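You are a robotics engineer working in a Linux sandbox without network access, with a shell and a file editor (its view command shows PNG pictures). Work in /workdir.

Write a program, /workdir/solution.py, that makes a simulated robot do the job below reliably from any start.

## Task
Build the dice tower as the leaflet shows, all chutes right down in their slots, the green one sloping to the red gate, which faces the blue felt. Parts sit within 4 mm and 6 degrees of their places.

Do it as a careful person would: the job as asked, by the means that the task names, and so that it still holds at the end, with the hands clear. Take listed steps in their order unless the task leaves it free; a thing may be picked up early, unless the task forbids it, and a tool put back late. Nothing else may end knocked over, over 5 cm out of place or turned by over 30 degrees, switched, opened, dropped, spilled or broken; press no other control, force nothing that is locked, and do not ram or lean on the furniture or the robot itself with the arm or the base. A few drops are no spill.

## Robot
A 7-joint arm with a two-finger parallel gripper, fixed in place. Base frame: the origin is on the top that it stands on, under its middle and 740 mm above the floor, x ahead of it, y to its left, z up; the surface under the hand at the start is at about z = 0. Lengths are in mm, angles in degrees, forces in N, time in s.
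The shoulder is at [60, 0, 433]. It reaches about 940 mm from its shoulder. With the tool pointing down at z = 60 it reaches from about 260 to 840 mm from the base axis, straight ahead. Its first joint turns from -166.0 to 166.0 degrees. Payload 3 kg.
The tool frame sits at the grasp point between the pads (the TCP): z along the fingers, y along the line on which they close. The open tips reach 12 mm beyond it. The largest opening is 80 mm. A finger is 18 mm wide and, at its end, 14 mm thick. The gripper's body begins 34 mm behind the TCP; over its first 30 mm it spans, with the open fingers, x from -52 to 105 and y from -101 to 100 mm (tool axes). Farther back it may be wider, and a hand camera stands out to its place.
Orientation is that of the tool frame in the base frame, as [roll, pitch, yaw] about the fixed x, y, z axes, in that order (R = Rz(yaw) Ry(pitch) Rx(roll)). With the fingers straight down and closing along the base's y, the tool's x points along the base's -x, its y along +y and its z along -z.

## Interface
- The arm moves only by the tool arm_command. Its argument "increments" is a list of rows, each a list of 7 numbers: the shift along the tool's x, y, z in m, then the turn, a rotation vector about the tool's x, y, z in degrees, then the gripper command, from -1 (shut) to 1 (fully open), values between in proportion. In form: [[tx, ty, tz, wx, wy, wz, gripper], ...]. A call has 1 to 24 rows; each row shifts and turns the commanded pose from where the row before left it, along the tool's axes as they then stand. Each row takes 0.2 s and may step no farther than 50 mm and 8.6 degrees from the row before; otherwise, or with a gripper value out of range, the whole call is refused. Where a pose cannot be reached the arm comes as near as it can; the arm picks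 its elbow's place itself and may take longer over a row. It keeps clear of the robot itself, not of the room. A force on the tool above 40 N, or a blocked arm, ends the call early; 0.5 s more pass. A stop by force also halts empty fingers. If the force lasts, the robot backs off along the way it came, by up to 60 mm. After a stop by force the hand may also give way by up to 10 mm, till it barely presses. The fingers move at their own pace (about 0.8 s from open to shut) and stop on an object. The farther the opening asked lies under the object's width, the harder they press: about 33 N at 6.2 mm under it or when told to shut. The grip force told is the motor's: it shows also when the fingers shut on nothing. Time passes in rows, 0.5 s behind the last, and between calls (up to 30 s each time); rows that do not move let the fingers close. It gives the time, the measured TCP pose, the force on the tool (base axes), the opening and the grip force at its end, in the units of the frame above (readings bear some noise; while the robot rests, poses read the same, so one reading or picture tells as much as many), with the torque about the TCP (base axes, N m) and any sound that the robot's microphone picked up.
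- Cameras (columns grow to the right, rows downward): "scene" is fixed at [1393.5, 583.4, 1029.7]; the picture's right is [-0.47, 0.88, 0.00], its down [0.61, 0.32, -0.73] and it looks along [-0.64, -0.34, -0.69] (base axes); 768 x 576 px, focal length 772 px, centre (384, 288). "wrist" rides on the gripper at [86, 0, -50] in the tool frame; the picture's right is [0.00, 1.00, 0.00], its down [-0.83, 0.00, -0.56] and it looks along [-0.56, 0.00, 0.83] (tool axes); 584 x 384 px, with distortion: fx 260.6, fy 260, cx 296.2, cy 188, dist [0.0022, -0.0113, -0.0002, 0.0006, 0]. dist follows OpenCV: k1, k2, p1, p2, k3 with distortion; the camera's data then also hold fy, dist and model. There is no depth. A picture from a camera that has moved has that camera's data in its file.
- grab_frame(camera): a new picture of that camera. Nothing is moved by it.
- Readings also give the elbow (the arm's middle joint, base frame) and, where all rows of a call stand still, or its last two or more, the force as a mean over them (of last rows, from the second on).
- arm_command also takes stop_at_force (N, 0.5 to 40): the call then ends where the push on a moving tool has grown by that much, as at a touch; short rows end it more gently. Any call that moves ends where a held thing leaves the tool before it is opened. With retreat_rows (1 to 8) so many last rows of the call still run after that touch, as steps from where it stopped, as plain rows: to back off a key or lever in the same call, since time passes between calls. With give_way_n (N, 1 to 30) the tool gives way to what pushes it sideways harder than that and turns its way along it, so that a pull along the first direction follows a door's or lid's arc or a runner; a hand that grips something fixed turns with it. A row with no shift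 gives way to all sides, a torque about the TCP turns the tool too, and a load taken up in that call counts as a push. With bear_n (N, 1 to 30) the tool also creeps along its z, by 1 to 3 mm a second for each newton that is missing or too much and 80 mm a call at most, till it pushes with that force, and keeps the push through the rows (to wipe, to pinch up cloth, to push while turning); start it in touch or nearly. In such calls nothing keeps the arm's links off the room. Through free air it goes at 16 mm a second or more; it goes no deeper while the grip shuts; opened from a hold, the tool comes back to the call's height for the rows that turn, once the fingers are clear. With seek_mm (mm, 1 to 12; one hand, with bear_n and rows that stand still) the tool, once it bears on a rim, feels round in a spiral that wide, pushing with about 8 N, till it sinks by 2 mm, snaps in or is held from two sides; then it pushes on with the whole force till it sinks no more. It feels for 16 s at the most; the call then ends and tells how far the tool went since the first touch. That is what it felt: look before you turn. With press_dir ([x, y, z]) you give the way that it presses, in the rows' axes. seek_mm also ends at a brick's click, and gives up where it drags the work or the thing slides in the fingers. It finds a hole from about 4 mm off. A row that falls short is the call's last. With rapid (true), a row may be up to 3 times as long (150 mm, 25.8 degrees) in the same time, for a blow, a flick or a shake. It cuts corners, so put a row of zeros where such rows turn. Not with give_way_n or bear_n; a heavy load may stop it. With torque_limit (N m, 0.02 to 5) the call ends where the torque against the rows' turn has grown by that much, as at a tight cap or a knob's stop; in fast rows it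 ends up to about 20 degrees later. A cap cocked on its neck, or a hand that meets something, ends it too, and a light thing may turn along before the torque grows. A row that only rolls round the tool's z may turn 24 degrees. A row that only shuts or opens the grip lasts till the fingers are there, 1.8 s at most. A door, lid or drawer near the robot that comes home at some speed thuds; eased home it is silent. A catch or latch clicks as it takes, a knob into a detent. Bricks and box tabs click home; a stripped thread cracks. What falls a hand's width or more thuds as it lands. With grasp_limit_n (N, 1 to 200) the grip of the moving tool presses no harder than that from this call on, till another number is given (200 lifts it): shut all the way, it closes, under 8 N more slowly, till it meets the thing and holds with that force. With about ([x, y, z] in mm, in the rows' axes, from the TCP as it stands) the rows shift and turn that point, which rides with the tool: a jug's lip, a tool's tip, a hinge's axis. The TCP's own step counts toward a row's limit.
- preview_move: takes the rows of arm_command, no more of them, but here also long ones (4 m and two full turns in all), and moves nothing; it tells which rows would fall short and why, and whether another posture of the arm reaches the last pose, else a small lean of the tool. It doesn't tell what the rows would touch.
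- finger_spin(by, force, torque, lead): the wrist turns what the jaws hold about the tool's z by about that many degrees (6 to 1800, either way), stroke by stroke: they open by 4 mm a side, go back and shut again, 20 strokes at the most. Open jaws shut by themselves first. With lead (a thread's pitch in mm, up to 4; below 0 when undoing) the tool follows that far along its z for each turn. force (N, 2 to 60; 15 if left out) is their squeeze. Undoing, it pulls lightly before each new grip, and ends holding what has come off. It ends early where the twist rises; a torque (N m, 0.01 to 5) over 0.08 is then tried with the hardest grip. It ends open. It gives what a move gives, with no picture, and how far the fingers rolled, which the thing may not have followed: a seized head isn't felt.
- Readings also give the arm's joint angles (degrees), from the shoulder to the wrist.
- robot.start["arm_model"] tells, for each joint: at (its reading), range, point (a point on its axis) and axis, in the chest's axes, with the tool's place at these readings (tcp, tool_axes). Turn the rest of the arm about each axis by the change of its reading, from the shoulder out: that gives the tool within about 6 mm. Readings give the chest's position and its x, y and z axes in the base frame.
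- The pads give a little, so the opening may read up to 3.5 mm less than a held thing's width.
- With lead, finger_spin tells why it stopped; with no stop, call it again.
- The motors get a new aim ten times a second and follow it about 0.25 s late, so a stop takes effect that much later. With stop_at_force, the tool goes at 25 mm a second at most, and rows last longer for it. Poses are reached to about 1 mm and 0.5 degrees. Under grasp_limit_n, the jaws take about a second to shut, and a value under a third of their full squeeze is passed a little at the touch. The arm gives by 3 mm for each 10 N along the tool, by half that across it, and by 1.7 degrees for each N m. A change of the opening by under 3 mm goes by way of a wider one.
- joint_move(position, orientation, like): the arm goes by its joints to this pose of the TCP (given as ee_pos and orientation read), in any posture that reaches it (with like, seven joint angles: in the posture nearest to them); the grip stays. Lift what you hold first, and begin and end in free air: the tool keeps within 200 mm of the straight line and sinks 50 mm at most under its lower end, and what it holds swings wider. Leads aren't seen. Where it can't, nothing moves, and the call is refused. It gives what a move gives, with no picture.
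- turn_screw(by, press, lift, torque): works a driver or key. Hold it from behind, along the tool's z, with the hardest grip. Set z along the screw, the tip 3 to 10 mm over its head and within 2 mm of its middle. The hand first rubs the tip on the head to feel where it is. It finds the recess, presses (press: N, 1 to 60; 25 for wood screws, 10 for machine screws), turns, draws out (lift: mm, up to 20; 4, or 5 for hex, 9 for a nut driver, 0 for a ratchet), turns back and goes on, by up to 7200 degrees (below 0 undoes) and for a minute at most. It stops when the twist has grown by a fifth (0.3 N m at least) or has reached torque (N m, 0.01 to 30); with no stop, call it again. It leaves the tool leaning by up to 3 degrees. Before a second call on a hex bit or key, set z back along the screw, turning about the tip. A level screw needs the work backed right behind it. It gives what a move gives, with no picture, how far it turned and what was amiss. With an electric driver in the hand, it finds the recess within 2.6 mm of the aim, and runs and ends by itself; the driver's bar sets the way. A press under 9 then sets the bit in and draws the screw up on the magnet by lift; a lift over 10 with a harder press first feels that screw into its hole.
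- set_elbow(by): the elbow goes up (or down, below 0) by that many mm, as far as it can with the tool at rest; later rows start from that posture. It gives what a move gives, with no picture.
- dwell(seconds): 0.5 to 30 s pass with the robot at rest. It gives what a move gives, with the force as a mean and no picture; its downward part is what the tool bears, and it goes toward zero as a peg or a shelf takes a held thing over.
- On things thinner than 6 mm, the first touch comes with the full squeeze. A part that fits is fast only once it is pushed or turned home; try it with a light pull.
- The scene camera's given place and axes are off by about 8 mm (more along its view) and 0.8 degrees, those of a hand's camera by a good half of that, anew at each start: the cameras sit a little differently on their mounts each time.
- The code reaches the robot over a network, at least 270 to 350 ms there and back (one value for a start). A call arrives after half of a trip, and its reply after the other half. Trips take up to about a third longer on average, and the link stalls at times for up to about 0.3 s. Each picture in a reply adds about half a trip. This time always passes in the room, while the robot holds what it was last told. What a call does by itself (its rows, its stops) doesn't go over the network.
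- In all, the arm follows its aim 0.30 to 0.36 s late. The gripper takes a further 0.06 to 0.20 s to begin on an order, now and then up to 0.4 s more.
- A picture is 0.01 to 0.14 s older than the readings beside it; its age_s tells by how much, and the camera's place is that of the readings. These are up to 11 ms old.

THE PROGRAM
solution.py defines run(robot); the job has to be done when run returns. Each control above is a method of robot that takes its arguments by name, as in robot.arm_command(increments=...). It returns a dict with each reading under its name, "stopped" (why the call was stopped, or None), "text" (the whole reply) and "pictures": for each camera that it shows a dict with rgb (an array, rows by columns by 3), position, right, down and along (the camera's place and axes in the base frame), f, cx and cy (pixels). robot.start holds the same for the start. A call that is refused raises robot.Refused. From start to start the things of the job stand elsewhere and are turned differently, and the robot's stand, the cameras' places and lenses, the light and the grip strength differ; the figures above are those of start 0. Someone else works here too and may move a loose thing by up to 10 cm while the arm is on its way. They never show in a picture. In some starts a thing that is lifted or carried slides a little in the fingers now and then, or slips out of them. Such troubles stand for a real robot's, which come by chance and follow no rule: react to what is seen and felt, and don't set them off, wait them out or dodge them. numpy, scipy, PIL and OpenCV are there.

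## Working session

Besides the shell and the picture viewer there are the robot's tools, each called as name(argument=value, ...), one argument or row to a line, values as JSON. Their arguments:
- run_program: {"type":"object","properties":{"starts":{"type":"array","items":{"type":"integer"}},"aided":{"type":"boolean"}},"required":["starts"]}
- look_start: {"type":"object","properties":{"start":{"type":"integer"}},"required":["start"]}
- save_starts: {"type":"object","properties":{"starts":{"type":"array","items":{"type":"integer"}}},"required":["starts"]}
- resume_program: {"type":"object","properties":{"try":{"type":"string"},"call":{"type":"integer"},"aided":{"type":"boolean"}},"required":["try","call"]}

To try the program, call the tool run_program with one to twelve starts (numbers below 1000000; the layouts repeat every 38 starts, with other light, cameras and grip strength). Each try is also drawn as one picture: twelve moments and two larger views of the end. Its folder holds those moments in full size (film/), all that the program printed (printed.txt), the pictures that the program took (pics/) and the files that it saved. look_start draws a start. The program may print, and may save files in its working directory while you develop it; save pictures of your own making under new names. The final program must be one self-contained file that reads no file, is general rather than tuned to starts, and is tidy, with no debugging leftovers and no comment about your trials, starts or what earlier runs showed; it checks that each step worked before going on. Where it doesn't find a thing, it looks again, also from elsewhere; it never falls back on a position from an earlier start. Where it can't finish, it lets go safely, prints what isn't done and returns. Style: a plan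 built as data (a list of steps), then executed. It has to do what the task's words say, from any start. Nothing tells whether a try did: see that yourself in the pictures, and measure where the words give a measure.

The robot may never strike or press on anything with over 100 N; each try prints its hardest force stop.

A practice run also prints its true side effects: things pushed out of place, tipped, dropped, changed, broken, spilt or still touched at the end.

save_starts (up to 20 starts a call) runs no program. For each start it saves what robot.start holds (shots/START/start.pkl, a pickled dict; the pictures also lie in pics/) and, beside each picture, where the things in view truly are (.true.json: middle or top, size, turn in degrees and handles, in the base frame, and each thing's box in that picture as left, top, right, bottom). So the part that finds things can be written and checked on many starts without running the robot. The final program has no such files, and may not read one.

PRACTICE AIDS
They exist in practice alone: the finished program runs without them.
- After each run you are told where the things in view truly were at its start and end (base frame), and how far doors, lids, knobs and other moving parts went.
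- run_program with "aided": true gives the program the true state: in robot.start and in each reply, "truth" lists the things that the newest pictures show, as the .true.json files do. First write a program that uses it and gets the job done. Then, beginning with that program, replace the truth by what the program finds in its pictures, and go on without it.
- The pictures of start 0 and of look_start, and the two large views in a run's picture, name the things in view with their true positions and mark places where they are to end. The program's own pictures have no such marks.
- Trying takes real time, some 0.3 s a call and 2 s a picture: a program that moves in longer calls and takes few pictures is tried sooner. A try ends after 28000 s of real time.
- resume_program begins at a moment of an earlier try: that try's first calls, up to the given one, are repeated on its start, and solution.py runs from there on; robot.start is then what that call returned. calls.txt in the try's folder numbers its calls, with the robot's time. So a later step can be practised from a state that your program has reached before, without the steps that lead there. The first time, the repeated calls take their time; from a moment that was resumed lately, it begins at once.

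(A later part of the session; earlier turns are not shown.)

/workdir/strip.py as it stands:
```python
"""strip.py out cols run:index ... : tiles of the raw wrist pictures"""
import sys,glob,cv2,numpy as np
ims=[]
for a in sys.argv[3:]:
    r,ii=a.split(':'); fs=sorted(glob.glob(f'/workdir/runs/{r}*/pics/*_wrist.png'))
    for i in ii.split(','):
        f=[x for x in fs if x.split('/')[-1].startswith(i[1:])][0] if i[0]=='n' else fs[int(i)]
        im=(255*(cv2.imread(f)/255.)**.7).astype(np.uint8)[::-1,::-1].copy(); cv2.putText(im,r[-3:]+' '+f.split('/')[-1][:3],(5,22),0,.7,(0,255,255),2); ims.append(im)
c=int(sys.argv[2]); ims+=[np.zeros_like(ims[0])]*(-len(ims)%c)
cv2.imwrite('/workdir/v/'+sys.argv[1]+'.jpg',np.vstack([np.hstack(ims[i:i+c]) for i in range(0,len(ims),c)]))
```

View /workdir/v/a.jpg

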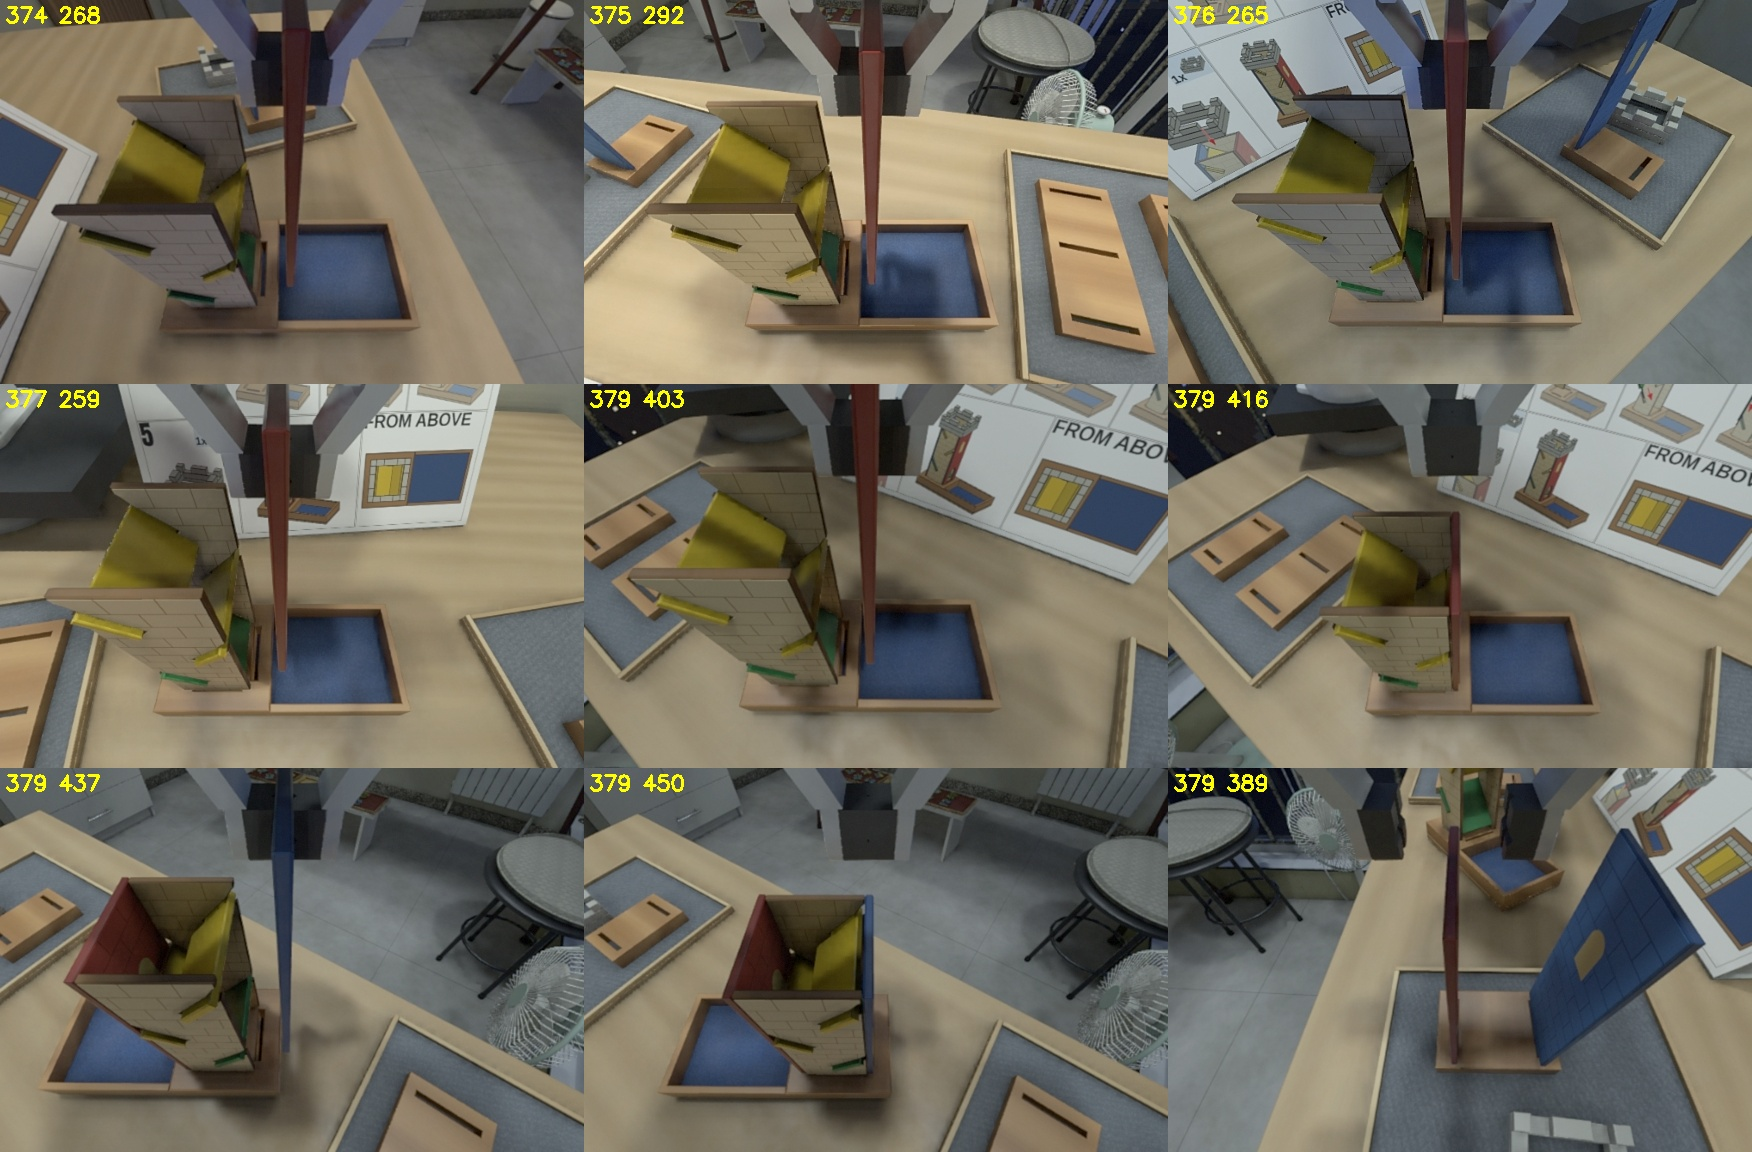

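View /workdir/runs/050_start379/film.png

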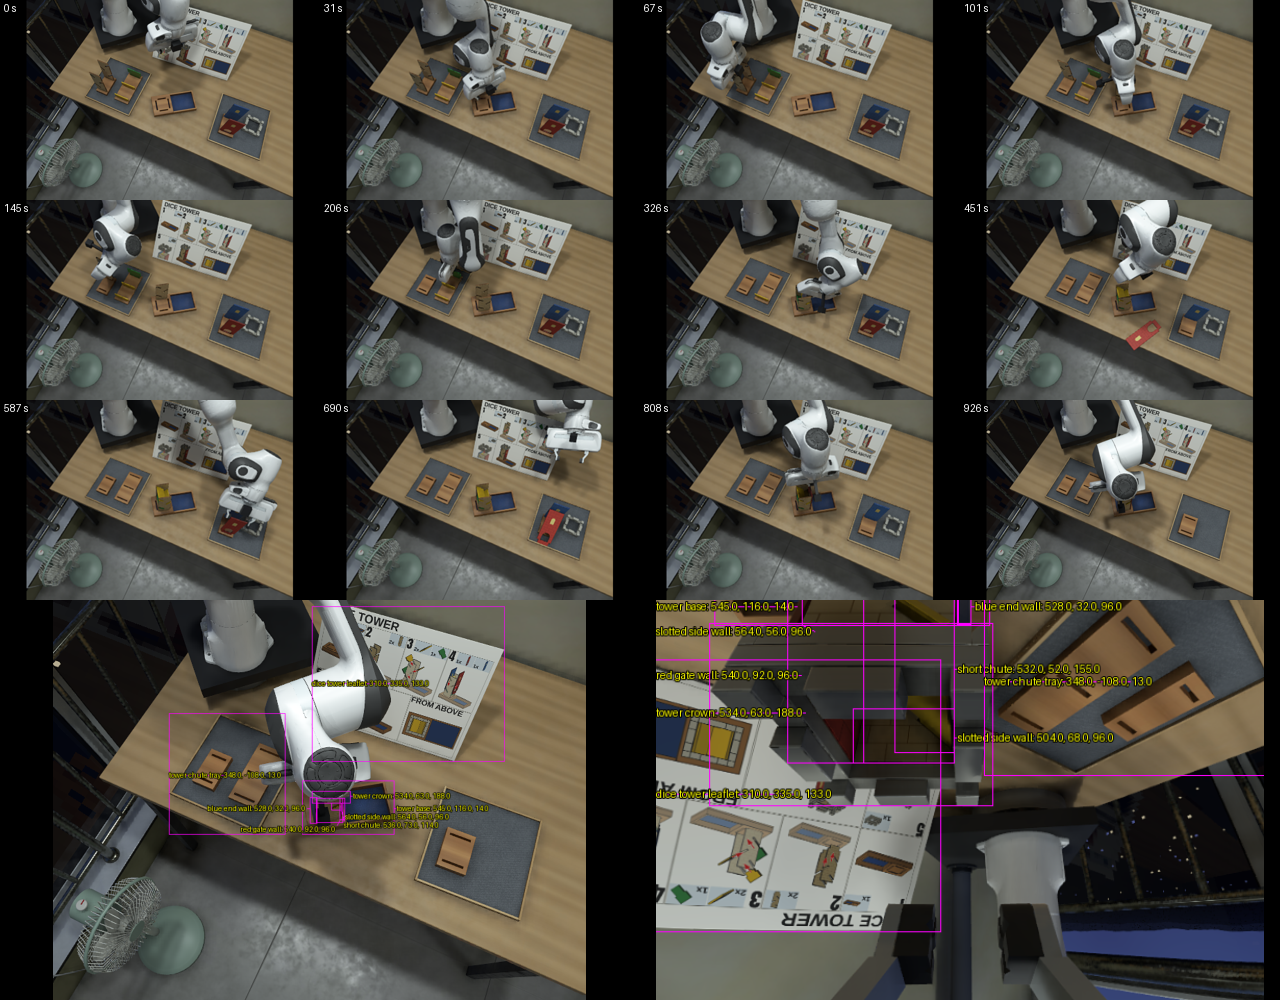

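run_program(
  starts=[384,385,386,387,388,389,390,391,392,393,394,395],
)

```text
start 384: the program ran to its end; ended at 618 s after 300 calls; force stops 0; side effects: none; picture: runs/051_start384/film.png
truly, at the start (base frame, mm): tower base middle [510.0, 169.0, 14.0], turned -13.0 degrees; long chute middle [346.0, 33.0, 42.0], turned 34.0 degrees; short chute middle [385.0, -26.0, 29.0], turned 34.0 degrees; short chute middle [424.0, -84.0, 29.0], turned 34.0 degrees; slotted side wall middle [332.0, -145.0, 95.0], turned 34.0 degrees; slotted side wall middle [293.0, -87.0, 95.0], turned -146.0 degrees; blue end wall middle [717.0, 328.0, 95.0], turned 53.0 degrees; red gate wall middle [773.0, 287.0, 95.0], turned 53.0 degrees; tower crown middle [786.0, 399.0, 23.0], turned -53.0 degrees; tower chute tray middle [342.0, -60.0, 13.0], turned 34.0 degrees
truly, at the end (base frame, mm): tower base middle [510.0, 169.0, 14.0], turned -14.0 degrees; long chute middle [455.0, 182.0, 58.0], turned 76.0 degrees; short chute middle [467.0, 180.0, 114.0], turned 76.0 degrees; short chute middle [446.0, 186.0, 155.0], turned 76.0 degrees; slotted side wall middle [464.0, 212.0, 96.0], turned -14.0 degrees; blue end wall middle [426.0, 189.0, 96.0], turned 77.0 degrees; red gate wall middle [486.0, 175.0, 96.0], turned 77.0 degrees; tower crown middle [456.0, 183.0, 188.0], turned 77.0 degrees; dice tower leaflet middle [321.0, 383.0, 133.0], turned 42.0 degrees; tower chute tray middle [343.0, -63.0, 13.0], turned 33.0 degrees
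The dice tower is built.

start 385: the program ran to its end; ended at 622 s after 307 calls; force stops 0; side effects: none; picture: runs/051_start385/film.png
truly, at the start (base frame, mm): tower base middle [514.0, 76.0, 14.0], turned -67.0 degrees; long chute middle [256.0, -45.0, 42.0], turned 55.0 degrees; short chute middle [313.0, -85.0, 29.0], turned 55.0 degrees; short chute middle [371.0, -124.0, 29.0], turned 55.0 degrees; slotted side wall middle [308.0, -215.0, 95.0], turned 55.0 degrees; slotted side wall middle [250.0, -175.0, 95.0], turned -125.0 degrees; blue end wall middle [682.0, 332.0, 95.0], turned 22.0 degrees; red gate wall middle [708.0, 267.0, 95.0], turned 22.0 degrees; tower crown middle [662.0, 391.0, 23.0], turned -147.0 degrees; dice tower leaflet middle [306.0, 343.0, 133.0], turned 42.0 degrees; tower wall tray middle [735.0, 348.0, 13.0], turned 22.0 degrees
truly, at the end (base frame, mm): tower base middle [514.0, 76.0, 14.0], turned -67.0 degrees; long chute middle [491.0, 127.0, 58.0], turned 23.0 degrees; short chute middle [497.0, 117.0, 114.0], turned 23.0 degrees; short chute middle [488.0, 136.0, 155.0], turned -157.0 degrees; slotted side wall middle [521.0, 139.0, 96.0], turned -67.0 degrees; slotted side wall middle [464.0, 114.0, 96.0], turned -67.0 degrees; blue end wall middle [480.0, 155.0, 96.0], turned 23.0 degrees; red gate wall middle [504.0, 98.0, 96.0], turned 23.0 degrees; tower crown middle [493.0, 127.0, 188.0], turned -157.0 degrees; dice tower leaflet middle [306.0, 343.0, 133.0], turned 42.0 degrees; tower wall tray middle [735.0, 348.0, 13.0], turned 22.0 degrees; tower chute tray middle [287.0, -134.0, 13.0], turned 55.0 degrees
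The dice tower is built.

start 386: the program ran to its end; ended at 609 s after 306 calls; force stops 0; side effects: none; picture: runs/051_start386/film.png
truly, at the start (base frame, mm): tower base middle [403.0, 378.0, 14.0], turned -97.0 degrees; long chute middle [663.0, 323.0, 42.0], turned 154.0 degrees; short chute middle [693.0, 386.0, 29.0], turned 154.0 degrees; short chute middle [723.0, 449.0, 29.0], turned 154.0 degrees; slotted side wall middle [822.0, 402.0, 95.0], turned 154.0 degrees; slotted side wall middle [792.0, 339.0, 95.0], turned -26.0 degrees; blue end wall middle [148.0, 411.0, 95.0], turned -172.0 degrees; red gate wall middle [139.0, 480.0, 95.0], turned -172.0 degrees; tower crown middle [46.0, 364.0, 23.0], turned -172.0 degrees; dice tower leaflet middle [390.0, 65.0, 133.0], turned 178.0 degrees
truly, at the end (base frame, mm): tower base middle [403.0, 378.0, 14.0], turned -97.0 degrees; long chute middle [409.0, 434.0, 58.0], turned 173.0 degrees; short chute middle [409.0, 422.0, 114.0], turned 173.0 degrees; short chute middle [411.0, 443.0, 155.0], turned 173.0 degrees; slotted side wall middle [440.0, 429.0, 96.0], turned -97.0 degrees; slotted side wall middle [379.0, 436.0, 96.0], turned -97.0 degrees; blue end wall middle [413.0, 463.0, 96.0], turned 173.0 degrees; red gate wall middle [406.0, 402.0, 96.0], turned 173.0 degrees; tower crown middle [410.0, 433.0, 188.0], turned 173.0 degrees; tower wall tray middle [93.0, 409.0, 13.0], turned -172.0 degrees; tower chute tray middle [745.0, 367.0, 13.0], turned 154.0 degrees; dice tower leaflet middle [390.0, 65.0, 133.0], turned 178.0 degrees
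The dice tower is built.

start 387: the program ran to its end; ended at 670 s after 331 calls; force stops 0; side effects: none; picture: runs/051_start387/film.png
truly, at the start (base frame, mm): tower base middle [252.0, -450.0, 14.0], turned 85.0 degrees; long chute middle [250.0, -720.0, 42.0], turned 103.0 degrees; short chute middle [319.0, -704.0, 29.0], turned 103.0 degrees; short chute middle [387.0, -689.0, 29.0], turned 103.0 degrees; slotted side wall middle [411.0, -796.0, 95.0], turned 103.0 degrees; slotted side wall middle [343.0, -812.0, 95.0], turned -77.0 degrees; blue end wall middle [323.0, -212.0, 95.0], turned 93.0 degrees; red gate wall middle [393.0, -208.0, 95.0], turned 93.0 degrees; tower crown middle [334.0, -89.0, 23.0], turned 13.0 degrees; tower wall tray middle [325.0, -156.0, 13.0], turned 93.0 degrees
truly, at the end (base frame, mm): tower base middle [251.0, -452.0, 14.0], turned 72.0 degrees; long chute middle [234.0, -505.0, 58.0], turned 162.0 degrees; short chute middle [239.0, -494.0, 114.0], turned 162.0 degrees; short chute middle [232.0, -515.0, 155.0], turned 162.0 degrees; slotted side wall middle [205.0, -495.0, 96.0], turned 73.0 degrees; slotted side wall middle [264.0, -514.0, 96.0], turned 72.0 degrees; blue end wall middle [225.0, -534.0, 96.0], turned -18.0 degrees; red gate wall middle [244.0, -475.0, 96.0], turned -18.0 degrees; tower crown middle [235.0, -505.0, 188.0], turned -18.0 degrees; dice tower leaflet middle [5.0, -486.0, 133.0], turned 83.0 degrees; tower chute tray middle [337.0, -756.0, 13.0], turned 102.0 degrees; tower wall tray middle [325.0, -156.0, 13.0], turned 93.0 degrees
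Trying to put on the crown: the fingers met something at the crown.
The dice tower is built.

start 388: the program ran to its end; ended at 597 s after 311 calls; force stops 0; side effects: none; picture: runs/051_start388/film.png
truly, at the start (base frame, mm): tower base middle [518.0, 337.0, 14.0], turned -71.0 degrees; long chute middle [751.0, 239.0, 42.0], turned -167.0 degrees; short chute middle [736.0, 307.0, 29.0], turned -167.0 degrees; short chute middle [720.0, 375.0, 29.0], turned -167.0 degrees; slotted side wall middle [827.0, 400.0, 95.0], turned -167.0 degrees; slotted side wall middle [843.0, 332.0, 95.0], turned 13.0 degrees; blue end wall middle [213.0, 360.0, 95.0], turned -167.0 degrees; red gate wall middle [198.0, 428.0, 95.0], turned -167.0 degrees; tower crown middle [96.0, 359.0, 23.0], turned -155.0 degrees; tower wall tray middle [159.0, 352.0, 13.0], turned -167.0 degrees; dice tower leaflet middle [454.0, 33.0, 133.0], turned -179.0 degrees
truly, at the end (base frame, mm): tower base middle [517.0, 337.0, 14.0], turned -71.0 degrees; long chute middle [499.0, 390.0, 58.0], turned -161.0 degrees; short chute middle [503.0, 379.0, 114.0], turned -161.0 degrees; short chute middle [496.0, 399.0, 155.0], turned -161.0 degrees; slotted side wall middle [529.0, 399.0, 96.0], turned -71.0 degrees; slotted side wall middle [470.0, 379.0, 96.0], turned -71.0 degrees; blue end wall middle [490.0, 418.0, 96.0], turned -161.0 degrees; red gate wall middle [509.0, 360.0, 96.0], turned -161.0 degrees; tower crown middle [500.0, 389.0, 188.0], turned -161.0 degrees; tower chute tray middle [788.0, 325.0, 13.0], turned -167.0 degrees; tower wall tray middle [159.0, 352.0, 13.0], turned -167.0 degrees; dice tower leaflet middle [454.0, 33.0,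 133.0], turned -179.0 degrees
Trying to put on the crown: the crown has moved.
The dice tower is built.

start 389: the program ran to its end; ended at 580 s after 294 calls; force stops 0; side effects: none; picture: runs/051_start389/film.png
truly, at the start (base frame, mm): tower base middle [588.0, 192.0, 14.0], turned -77.0 degrees; long chute middle [330.0, 83.0, 42.0], turned 40.0 degrees; short chute middle [375.0, 30.0, 29.0], turned 40.0 degrees; short chute middle [420.0, -24.0, 29.0], turned 40.0 degrees; slotted side wall middle [336.0, -95.0, 95.0], turned 40.0 degrees; slotted side wall middle [291.0, -41.0, 95.0], turned -140.0 degrees; blue end wall middle [701.0, 389.0, 95.0], turned 47.0 degrees; red gate wall middle [752.0, 342.0, 95.0], turned 47.0 degrees; tower crown middle [670.0, 459.0, 23.0], turned 151.0 degrees; dice tower leaflet middle [323.0, 430.0, 133.0], turned 37.0 degrees; tower chute tray middle [336.0, -9.0, 13.0], turned 40.0 degrees
truly, at the end (base frame, mm): tower base middle [588.0, 192.0, 14.0], turned -77.0 degrees; long chute middle [576.0, 247.0, 58.0], turned 13.0 degrees; short chute middle [578.0, 235.0, 114.0], turned 13.0 degrees; short chute middle [573.0, 256.0, 155.0], turned 13.0 degrees; slotted side wall middle [606.0, 253.0, 96.0], turned -77.0 degrees; slotted side wall middle [546.0, 238.0, 96.0], turned -77.0 degrees; blue end wall middle [569.0, 275.0, 96.0], turned 13.0 degrees; red gate wall middle [583.0, 216.0, 96.0], turned 13.0 degrees; tower crown middle [576.0, 246.0, 188.0], turned 103.0 degrees; dice tower leaflet middle [323.0, 430.0, 133.0], turned 37.0 degrees; tower wall tray middle [742.0, 426.0, 13.0], turned 47.0 degrees
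The dice tower is built.

start 390: the program ran to its end; ended at 616 s after 313 calls; force stops 0; side effects: none; picture: runs/051_start390/film.png
truly, at the start (base frame, mm): tower base middle [503.0, 157.0, 14.0], turned -89.0 degrees; long chute middle [329.0, -29.0, 42.0], turned 43.0 degrees; short chute middle [376.0, -80.0, 29.0], turned 43.0 degrees; short chute middle [424.0, -132.0, 29.0], turned 43.0 degrees; slotted side wall middle [343.0, -206.0, 95.0], turned 43.0 degrees; slotted side wall middle [296.0, -155.0, 95.0], turned -137.0 degrees; blue end wall middle [706.0, 323.0, 95.0], turned 50.0 degrees; red gate wall middle [760.0, 278.0, 95.0], turned 50.0 degrees; tower crown middle [663.0, 384.0, 23.0], turned 63.0 degrees; tower chute tray middle [339.0, -121.0, 13.0], turned 43.0 degrees
truly, at the end (base frame, mm): tower base middle [521.0, 158.0, 14.0], turned -88.0 degrees; long chute middle [519.0, 214.0, 58.0], turned 2.0 degrees; short chute middle [521.0, 203.0, 114.0], turned 2.0 degrees; short chute middle [519.0, 224.0, 155.0], turned -178.0 degrees; slotted side wall middle [551.0, 214.0, 96.0], turned -88.0 degrees; slotted side wall middle [489.0, 212.0, 96.0], turned -88.0 degrees; blue end wall middle [519.0, 244.0, 96.0], turned 2.0 degrees; red gate wall middle [521.0, 183.0, 96.0], turned 2.0 degrees; tower crown middle [520.0, 214.0, 188.0], turned 2.0 degrees; dice tower leaflet middle [309.0, 374.0, 133.0], turned 29.0 degrees; tower wall tray middle [746.0, 362.0, 13.0], turned 50.0 degrees
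The dice tower is built.

start 391: the program ran to its end; ended at 626 s after 314 calls; force stops 0; side effects: none; picture: runs/051_start391/film.png
truly, at the start (base frame, mm): tower base middle [434.0, -339.0, 14.0], turned -129.0 degrees; long chute middle [184.0, -293.0, 42.0], turned 11.0 degrees; short chute middle [197.0, -362.0, 29.0], turned 11.0 degrees; short chute middle [211.0, -430.0, 29.0], turned 11.0 degrees; slotted side wall middle [103.0, -451.0, 95.0], turned 11.0 degrees; slotted side wall middle [89.0, -383.0, 95.0], turned -169.0 degrees; blue end wall middle [755.0, -358.0, 95.0], turned -7.0 degrees; red gate wall middle [746.0, -428.0, 95.0], turned -7.0 degrees; tower crown middle [612.0, -481.0, 15.0], turned 177.0 degrees; dice tower leaflet middle [503.0, -69.0, 133.0], turned -9.0 degrees
truly, at the end (base frame, mm): tower base middle [449.0, -353.0, 14.0], turned -129.0 degrees; long chute middle [484.0, -309.0, 58.0], turned 141.0 degrees; short chute middle [478.0, -319.0, 114.0], turned -39.0 degrees; short chute middle [491.0, -302.0, 155.0], turned 141.0 degrees; slotted side wall middle [508.0, -330.0, 96.0], turned -129.0 degrees; slotted side wall middle [460.0, -291.0, 96.0], turned -129.0 degrees; blue end wall middle [503.0, -286.0, 96.0], turned -39.0 degrees; red gate wall middle [465.0, -334.0, 96.0], turned -39.0 degrees; tower crown middle [484.0, -310.0, 188.0], turned -129.0 degrees; dice tower leaflet middle [503.0, -69.0, 133.0], turned -9.0 degrees; tower wall tray middle [809.0, -370.0, 13.0], turned -7.0 degrees; tower chute tray middle [145.0, -378.0, 13.0], turned 11.0 degrees
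The dice tower is built.

start 392: the program ran to its end; ended at 642 s after 321 calls; force stops 0; side effects: none; picture: runs/051_start392/film.png
truly, at the start (base frame, mm): tower base middle [446.0, 357.0, 14.0], turned 11.0 degrees; long chute middle [757.0, 238.0, 42.0], turned -155.0 degrees; short chute middle [727.0, 302.0, 29.0], turned -155.0 degrees; short chute middle [698.0, 365.0, 29.0], turned -155.0 degrees; slotted side wall middle [798.0, 411.0, 95.0], turned -155.0 degrees; slotted side wall middle [827.0, 348.0, 95.0], turned 25.0 degrees; blue end wall middle [186.0, 317.0, 95.0], turned -172.0 degrees; red gate wall middle [177.0, 386.0, 95.0], turned -172.0 degrees; tower crown middle [74.0, 334.0, 23.0], turned -149.0 degrees; dice tower leaflet middle [460.0, 20.0, 133.0], turned 174.0 degrees
truly, at the end (base frame, mm): tower base middle [446.0, 358.0, 14.0], turned -29.0 degrees; long chute middle [397.0, 385.0, 58.0], turned -119.0 degrees; short chute middle [408.0, 380.0, 114.0], turned -119.0 degrees; short chute middle [389.0, 391.0, 155.0], turned -119.0 degrees; slotted side wall middle [413.0, 412.0, 96.0], turned -29.0 degrees; slotted side wall middle [383.0, 358.0, 96.0], turned -30.0 degrees; blue end wall middle [371.0, 400.0, 96.0], turned -119.0 degrees; red gate wall middle [425.0, 370.0, 96.0], turned -119.0 degrees; tower crown middle [398.0, 385.0, 188.0], turned 151.0 degrees; tower wall tray middle [131.0, 314.0, 13.0], turned -172.0 degrees; dice tower leaflet middle [460.0, 20.0, 133.0], turned 174.0 degrees
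The dice tower is built.

start 393: the program ran to its end; ended at 610 s after 309 calls; force stops 0; side effects: none; picture: runs/051_start393/film.png
truly, at the start (base frame, mm): tower base middle [439.0, 334.0, 14.0], turned 63.0 degrees; long chute middle [737.0, 238.0, 42.0], turned -173.0 degrees; short chute middle [728.0, 308.0, 29.0], turned -173.0 degrees; short chute middle [719.0, 377.0, 29.0], turned -173.0 degrees; slotted side wall middle [828.0, 391.0, 95.0], turned -173.0 degrees; slotted side wall middle [837.0, 322.0, 95.0], turned 7.0 degrees; blue end wall middle [201.0, 332.0, 95.0], turned 175.0 degrees; red gate wall middle [207.0, 402.0, 95.0], turned 175.0 degrees; tower crown middle [89.0, 366.0, 23.0], turned -173.0 degrees; tower wall tray middle [147.0, 341.0, 13.0], turned 175.0 degrees
truly, at the end (base frame, mm): tower base middle [446.0, 352.0, 14.0], turned 76.0 degrees; long chute middle [432.0, 297.0, 58.0], turned 166.0 degrees; short chute middle [435.0, 309.0, 114.0], turned 166.0 degrees; short chute middle [431.0, 288.0, 155.0], turned 166.0 degrees; slotted side wall middle [403.0, 306.0, 96.0], turned 76.0 degrees; slotted side wall middle [463.0, 291.0, 96.0], turned 76.0 degrees; blue end wall middle [425.0, 269.0, 96.0], turned 166.0 degrees; red gate wall middle [440.0, 328.0, 96.0], turned 166.0 degrees; tower crown middle [433.0, 298.0, 188.0], turned 166.0 degrees; dice tower leaflet middle [453.0, 23.0, 133.0], turned 173.0 degrees; tower chute tray middle [782.0, 320.0, 13.0], turned -173.0 degrees; tower wall tray middle [147.0, 341.0, 13.0], turned 175.0 degrees
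The dice tower is built.

start 394: the program ran to its end; ended at 565 s after 288 calls; force stops 0; side effects: none; picture: runs/051_start394/film.png
truly, at the start (base frame, mm): tower base middle [443.0, 380.0, 14.0], turned 122.0 degrees; long chute middle [741.0, 243.0, 42.0], turned -171.0 degrees; short chute middle [730.0, 312.0, 29.0], turned -171.0 degrees; short chute middle [719.0, 381.0, 29.0], turned -171.0 degrees; slotted side wall middle [827.0, 399.0, 95.0], turned -171.0 degrees; slotted side wall middle [839.0, 330.0, 95.0], turned 9.0 degrees; blue end wall middle [208.0, 333.0, 95.0], turned -173.0 degrees; red gate wall middle [200.0, 402.0, 95.0], turned -173.0 degrees; tower crown middle [106.0, 316.0, 23.0], turned -152.0 degrees; tower wall tray middle [153.0, 331.0, 13.0], turned -173.0 degrees
truly, at the end (base frame, mm): tower base middle [443.0, 380.0, 14.0], turned 122.0 degrees; long chute middle [472.0, 332.0, 58.0], turned -148.0 degrees; short chute middle [466.0, 342.0, 114.0], turned -148.0 degrees; short chute middle [478.0, 325.0, 155.0], turned -148.0 degrees; slotted side wall middle [446.0, 317.0, 96.0], turned 122.0 degrees; slotted side wall middle [498.0, 350.0, 96.0], turned 122.0 degrees; blue end wall middle [488.0, 307.0, 96.0], turned -148.0 degrees; red gate wall middle [456.0, 360.0, 96.0], turned -148.0 degrees; tower crown middle [472.0, 333.0, 188.0], turned 122.0 degrees; tower chute tray middle [784.0, 325.0, 13.0], turned -171.0 degrees; dice tower leaflet middle [468.0, 7.0, 133.0], turned 165.0 degrees; tower wall tray middle [153.0, 331.0, 13.0], turned -173.0 degrees
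The dice tower is built.

start 395: the program ran to its end; ended at 602 s after 300 calls; force stops 0; side effects: none; picture: runs/051_start395/film.png
truly, at the start (base frame, mm): tower base middle [557.0, 173.0, 14.0], turned -86.0 degrees; long chute middle [303.0, 17.0, 42.0], turned 41.0 degrees; short chute middle [349.0, -35.0, 29.0], turned 41.0 degrees; short chute middle [395.0, -88.0, 29.0], turned 41.0 degrees; slotted side wall middle [312.0, -160.0, 95.0], turned 41.0 degrees; slotted side wall middle [266.0, -108.0, 95.0], turned -139.0 degrees; blue end wall middle [700.0, 338.0, 95.0], turned 55.0 degrees; red gate wall middle [757.0, 298.0, 95.0], turned 55.0 degrees; tower crown middle [798.0, 396.0, 23.0], turned 14.0 degrees; tower chute tray middle [311.0, -75.0, 13.0], turned 41.0 degrees
truly, at the end (base frame, mm): tower base middle [557.0, 173.0, 14.0], turned -86.0 degrees; long chute middle [553.0, 229.0, 58.0], turned 4.0 degrees; short chute middle [553.0, 218.0, 114.0], turned 4.0 degrees; short chute middle [552.0, 239.0, 155.0], turned 4.0 degrees; slotted side wall middle [584.0, 230.0, 96.0], turned -86.0 degrees; slotted side wall middle [522.0, 226.0, 96.0], turned -86.0 degrees; blue end wall middle [551.0, 259.0, 96.0], turned 4.0 degrees; red gate wall middle [555.0, 197.0, 96.0], turned 4.0 degrees; tower crown middle [552.0, 228.0, 188.0], turned 4.0 degrees; tower wall tray middle [735.0, 380.0, 13.0], turned 55.0 degrees; dice tower leaflet middle [288.0, 374.0, 133.0], turned 41.0 degrees; tower chute tray middle [309.0, -74.0, 13.0], turned 41.0 degrees
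The dice tower is built.
```

```bash
cd /workdir && cmp solution.py final_v16.py && echo same; ls runs/051_start384 runs | head -20; grep -rl "truly" runs/051_start384 2>/dev/null | head; python3 strip.py a 3 051_start384:-17 051_start387:-13,-12,-11,-10,-7 051_start388:-11,-10,-7; tail -n 45 runs/051_start387/calls.txt | cut -c1-200 | head -24
```

```text
same
runs:
002_start1
004_start24
005_start24
006_start24
007_start13
008_start24
009_start24
010_start24
011_start24
012_start24
013_start0
013_start1
013_start3
013_start5
014_start0
014_start1
014_start23
014_start3
015_start40
287 592.5 s joint_move
288 594.4 s joint_move
289 595.8 s dwell
290 598.0 s arm_command
291 598.4 s grab_frame
292 600.4 s arm_command
293 602.0 s arm_command
294 603.4 s dwell
295 605.2 s arm_command
296 607.5 s joint_move
297 609.8 s joint_move
298 611.1 s dwell
299 611.6 s grab_frame
300 615.0 s joint_move
301 616.3 s dwell
302 616.7 s grab_frame
303 620.4 s joint_move
304 621.8 s dwell
305 622.2 s grab_frame
306 624.7 s joint_move
307 626.6 s joint_move
308 628.0 s dwell
309 629.9 s arm_command
310 630.3 s grab_frame
```

View /workdir/v/a.jpg

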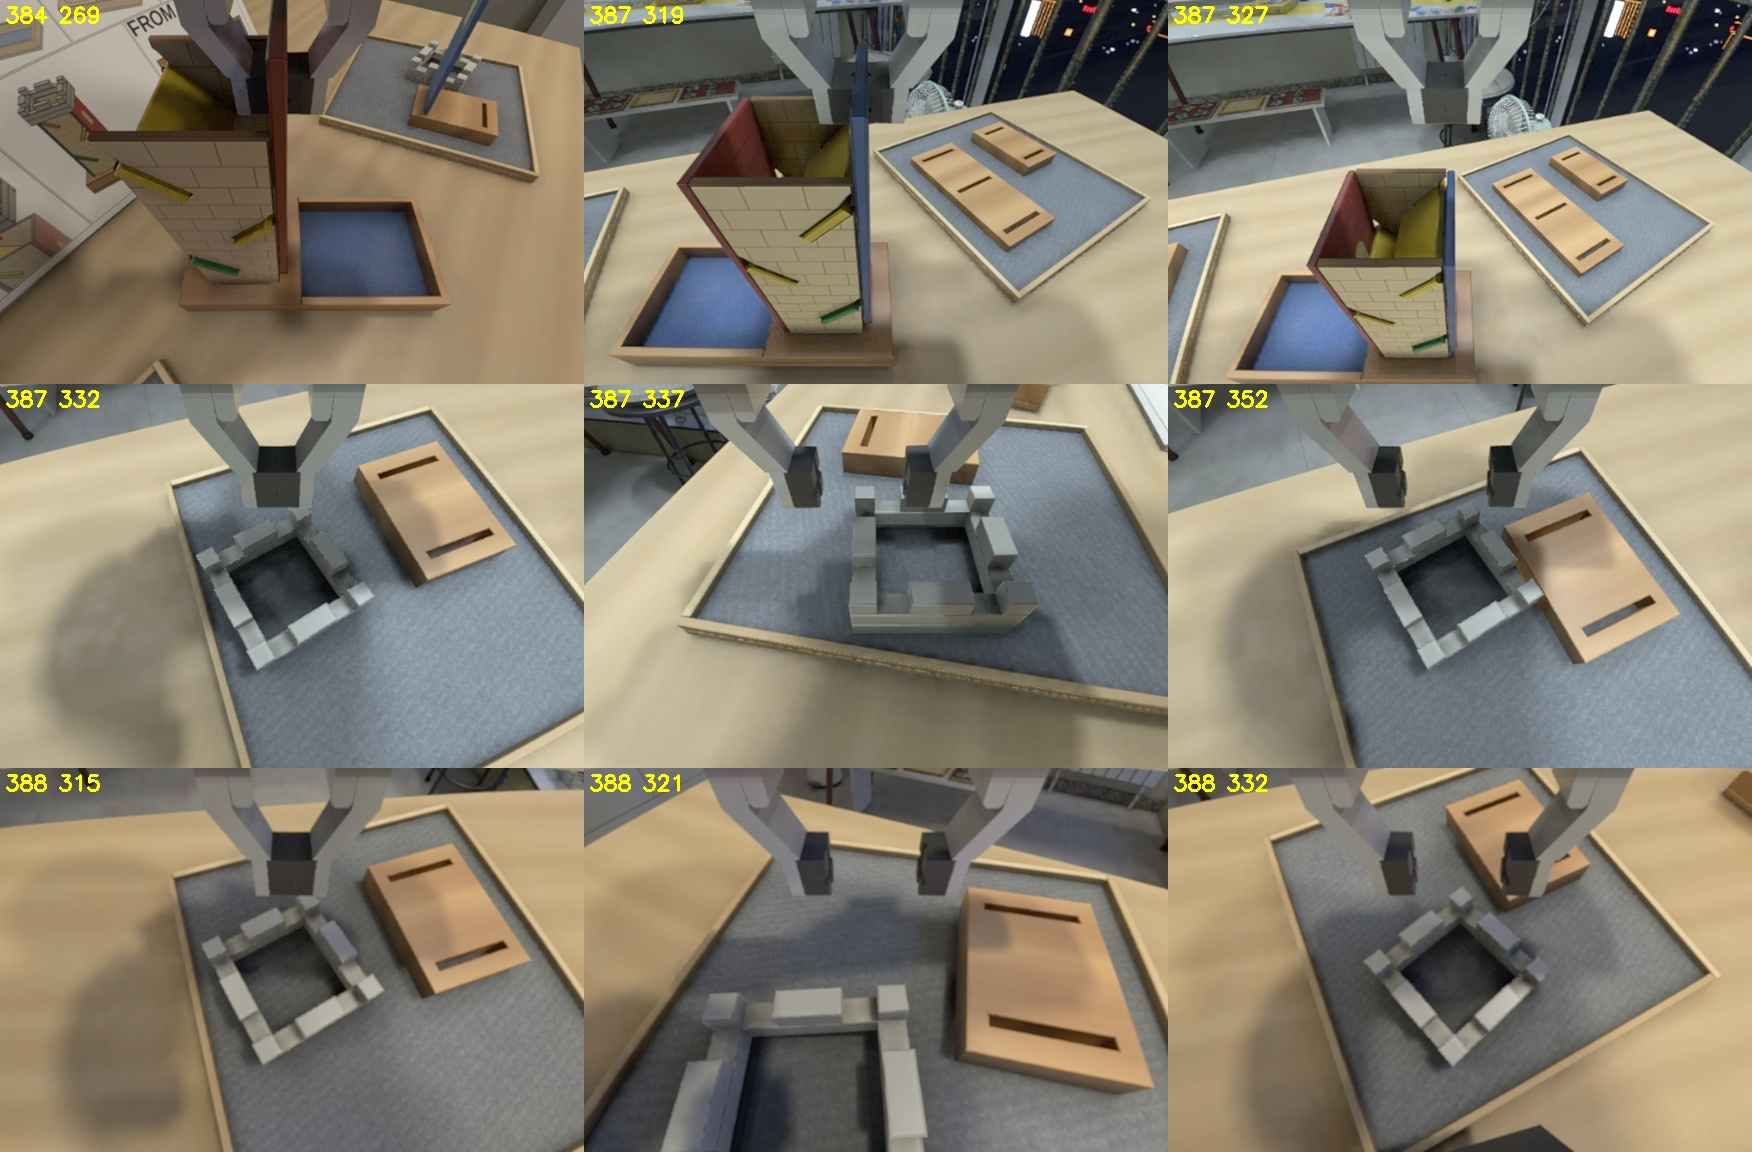

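```bash
cd /workdir && cat > /tmp/m.py <<'E'
import numpy as np
# base; long, mid, top, side, side, blue, red, crown  (x,y,turn) from the last batch's end report
R={384:[(510,169,-14),(455,182,76),(467,180,76),(446,186,76),(464,212,-14),None,(426,189,77),(486,175,77),(456,183,77)],
385:[(514,76,-67),(491,127,23),(497,117,23),(488,136,-157),(521,139,-67),(464,114,-67),(480,155,23),(504,98,23),(493,127,-157)],
386:[(403,378,-97),(409,434,173),(409,422,173),(411,443,173),(440,429,-97),(379,436,-97),(413,463,173),(406,402,173),(410,433,173)],
387:[(251,-452,72),(234,-505,162),(239,-494,162),(232,-515,162),(205,-495,73),(264,-514,72),(225,-534,-18),(244,-475,-18),(235,-505,-18)],
388:[(517,337,-71),(499,390,-161),(503,379,-161),(496,399,-161),(529,399,-71),(470,379,-71),(490,418,-161),(509,360,-161),(500,389,-161)],
389:[(588,192,-77),(576,247,13),(578,235,13),(573,256,13),(606,253,-77),(546,238,-77),(569,275,13),(583,216,13),(576,246,103)],
390:[(521,158,-88),(519,214,2),(521,203,2),(519,224,-178),(551,214,-88),(489,212,-88),(519,244,2),(521,183,2),(520,214,2)],
391:[(449,-353,-129),(484,-309,141),(478,-319,-39),(491,-302,141),(508,-330,-129),(460,-291,-129),(503,-286,-39),(465,-334,-39),(484,-310,-129)],
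392:[(446,358,-29),(397,385,-119),(408,380,-119),(389,391,-119),(413,412,-29),(383,358,-30),(371,400,-119),(425,370,-119),(398,385,151)],
393:[(446,352,76),(432,297,166),(435,309,166),(431,288,166),(403,306,76),(463,291,76),(425,269,166),(440,328,166),(433,298,166)],
394:[(443,380,122),(472,332,-148),(466,342,-148),(478,325,-148),(446,317,122),(498,350,122),(488,307,-148),(456,360,-148),(472,333,122)],
395:[(557,173,-86),(553,229,4),(553,218,4),(552,239,4),(584,230,-86),(522,226,-86),(551,259,4),(555,197,4),(552,228,4)]}
for i,n in enumerate("long mid top sideA sideB blue red crown".split(),1):
    L=[]
    for r in R.values():
        if r[i] is None: continue
        a=np.radians(r[0][2]); d=np.subtract(r[i][:2],r[0][:2])
        L.append((d@[np.cos(a),np.sin(a)],d@[-np.sin(a),np.cos(a)],(r[i][2]-r[0][2]+45)%90-45))
    L=np.array(L); print(n,'min',L.min(0).round(1),'max',L.max(0).round(1))
E
python3 /tmp/m.py; sed -n 1,60p src/d_*.py; tail -n 75 solution.py
```

```text
long min [-56.8  -1.2   0. ] max [-55.7   0.8   0. ]
mid min [-45.2  -1.6   0. ] max [-43.7   1.6   0. ]
top min [-66.2  -1.4   0. ] max [-65.2   1.2   0. ]
sideA min [-55.4  30.5   0. ] max [-54.7  31.9   1. ]
sideB min [-55.3 -31.5  -1. ] max [-54.3 -30.1   0. ]
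blue min [-86.3  -0.9   0. ] max [-85.1   1.    1. ]
red min [-25.   -0.6   0. ] max [-23.8   0.9   1. ]
crown min [-56.   -1.2   0. ] max [-54.7   1.    1. ]
# ---------------------------------------------------------------------------------- the kit


def encloses(rings, points):
    """Which points (n, 2) lie within the first of some polygons and in none of the others."""
    a, b = np.concatenate(rings), np.concatenate([np.roll(ring, -1, 0) for ring in rings])
    u, v = points[:, :1], points[:, 1:]
    slope = (b[:, 0] - a[:, 0]) / np.where(a[:, 1] == b[:, 1], 1, b[:, 1] - a[:, 1])
    return (((a[:, 1] > v) != (b[:, 1] > v)) & (u < a[:, 0] + (v - a[:, 1]) * slope)).sum(1) % 2 == 1


class Shape:
    """A solid made of prisms: its faces, which hide things, and points along its edges."""

    def __init__(self, *prisms, step=3.0):
        self.prisms, self.faces, self.depths, samples = prisms, [], [], []
        for rings, pose, low, high, drawn in prisms:
            rings = [np.array(ring, float) for ring in rings]
            axis = pose[:3, 2]

            def lift(ring, height):
                return apply(pose, np.c_[ring, np.full(len(ring), height)])

            self.faces += [([lift(r, low) for r in rings], -axis), ([lift(r, high) for r in rings], axis)]
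            for index, ring in enumerate(rings):
                along = np.roll(ring, -1, 0) - ring
                area = (ring[:, 0] * along[:, 1] - ring[:, 1] * along[:, 0]).sum()
                sense = np.sign(area) * (1 if index == 0 else -1)
                out = unit(np.c_[along[:, 1], -along[:, 0], np.zeros(len(ring))]) @ pose[:3, :3].T * sense
                bottom, top = lift(ring, low), lift(ring, high)
                for i in range(len(ring)):
                    j = (i + 1) % len(ring)
                    self.faces.append(([np.array([bottom[i], bottom[j], top[j], top[i]])], out[i]))
                    convex = np.cross(out[i], out[j]) @ axis * sense * np.linalg.det(pose[:3, :3]) > 0.5
                    for kind, a, b, other in (("low", bottom[i], bottom[j], -axis), ("high", top[i], top[j], axis),
                                              ("rib" if convex else "fold", bottom[j], top[j], out[j])):
                        length = np.linalg.norm(b - a)
                        if kind in drawn and length > 3:
                            count = max(2, round((length - 1.5) / step))
                            samples += [(a + unit(b - a) * (0.75 + (k + 0.5) * (length - 1.5) / count), unit(b - a),
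                                         out[i], other) for k in range(count)]
            self.depths = np.r_[self.depths, np.full(len(samples) - len(self.depths), np.clip((high - low) * 0.65, 5, 17))]
        self.points, self.tangents, self.first_normal, self.second_normal = \
            np.array(samples, float).reshape(-1, 4, 3).transpose(1, 0, 2)
        corners = np.concatenate([rings[0] for rings, _ in self.faces])
        self.middle, self.half = (corners.max(0) + corners.min(0)) / 2, np.ptp(corners, axis=0) / 2

    def hides(self, eye, points):
        """Which points the solid hides from an eye, all in the solid's frame."""
        rays = points - eye
        reach = np.linalg.norm(rays, axis=1)
        along = np.clip(((self.middle - eye) * rays).sum(1) / reach ** 2, 0, 1)
        near = np.flatnonzero(np.linalg.norm(eye + rays * along[:, None] - self.middle, axis=1)
                              < np.linalg.norm(self.half))
        hidden = np.zeros(len(points), bool)
        for rings, normal in self.faces if len(near) else ():
            height = (eye - rings[0][0]) @ normal
            if height <= 0:
                continue
            depth = (rings[0][0] - points[near]) @ normal

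    def recover(self, afresh):
        """Gets the hand into free air and notes a lost part; for a fresh start, a held one is set down."""
        self.hand.rest()
        part = self.in_hand()
        if part and self.hand.opening < 2:
            self.astray[part.name] = apply(self.hand.pose @ part.pose, part.shape.middle)
            slot = self.slots.get(part.name)
            dropped_back = slot is not None and np.hypot(*(self.astray[part.name] - slot[:3, 3])[:2]) < 25
            part.pose, part.held = slot if dropped_back else None, False
        self.leave()
        if afresh and self.in_hand():
            self.put_down(part, self.berths(part))

    def stand_down(self):
        """Leaves the hand empty and clear of the work."""
        hand = self.hand
        try:
            self.recover(afresh=True)
        except Trouble:
            if self.in_hand():
                self.lower(self.in_hand())
        hand.move(up(np.clip(300 - hand.aim[2, 3], 0, 60)) @ hand.aim)


# ------------------------------------------------------------------------------------ the plan

# Stages are done in their order; within a stage, a step that does not work out may wait for the others.
Step = namedtuple("Step", "stage title action arguments")

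ATTEMPTS = 7
CHUTES = [FITTINGS[name] for name in ("green chute", "first yellow chute", "second yellow chute")]

PLAN = [
    Step(1, "find the kit", Builder.survey, ()),
    Step(2, "measure the camera's mount", Builder.calibrate_camera, ()),
    Step(3, "set the base to hand", Builder.make_room, (CHUTES,)),
    Step(4, "stand the first side wall", Builder.install, ("first side wall",)),
    Step(4, "stand the second side wall", Builder.install, ("second side wall",)),
    Step(5, "keep the base to hand", Builder.make_room, (CHUTES,)),
    Step(6, "slide in the green chute", Builder.install, ("green chute",)),
    Step(6, "slide in the middle chute", Builder.install, ("first yellow chute",)),
    Step(6, "slide in the top chute", Builder.install, ("second yellow chute",)),
    Step(7, "stand the red gate wall", Builder.install, ("red wall",)),
    Step(7, "stand the blue wall", Builder.install, ("blue wall",)),
    Step(8, "put on the crown", Builder.install, ("crown",)),
]
STAND_DOWN = Step(0, "stand down", Builder.stand_down, ())


def carry_out(builder, step):
    """Tries a step till it works, a few times at the most; tells whether it did."""
    for attempt in range(ATTEMPTS):
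        try:
            if attempt:
                builder.recover(afresh=attempt % 2 == 0)
            step.action(builder, *step.arguments)
            return True
        except Trouble as trouble:
            print(f"Trying to {step.title}: {trouble}.")
    return False


def run(robot):
    builder, left = Builder(robot), list(PLAN)
    while left:
        for step in [step for step in left if step.stage == left[0].stage]:
            if carry_out(builder, step):
                left.remove(step)
                break
            carry_out(builder, STAND_DOWN)
        else:
            print("Not done: " + ", ".join(step.title for step in left) + ".")
            return
    print("The dice tower is built.")
```

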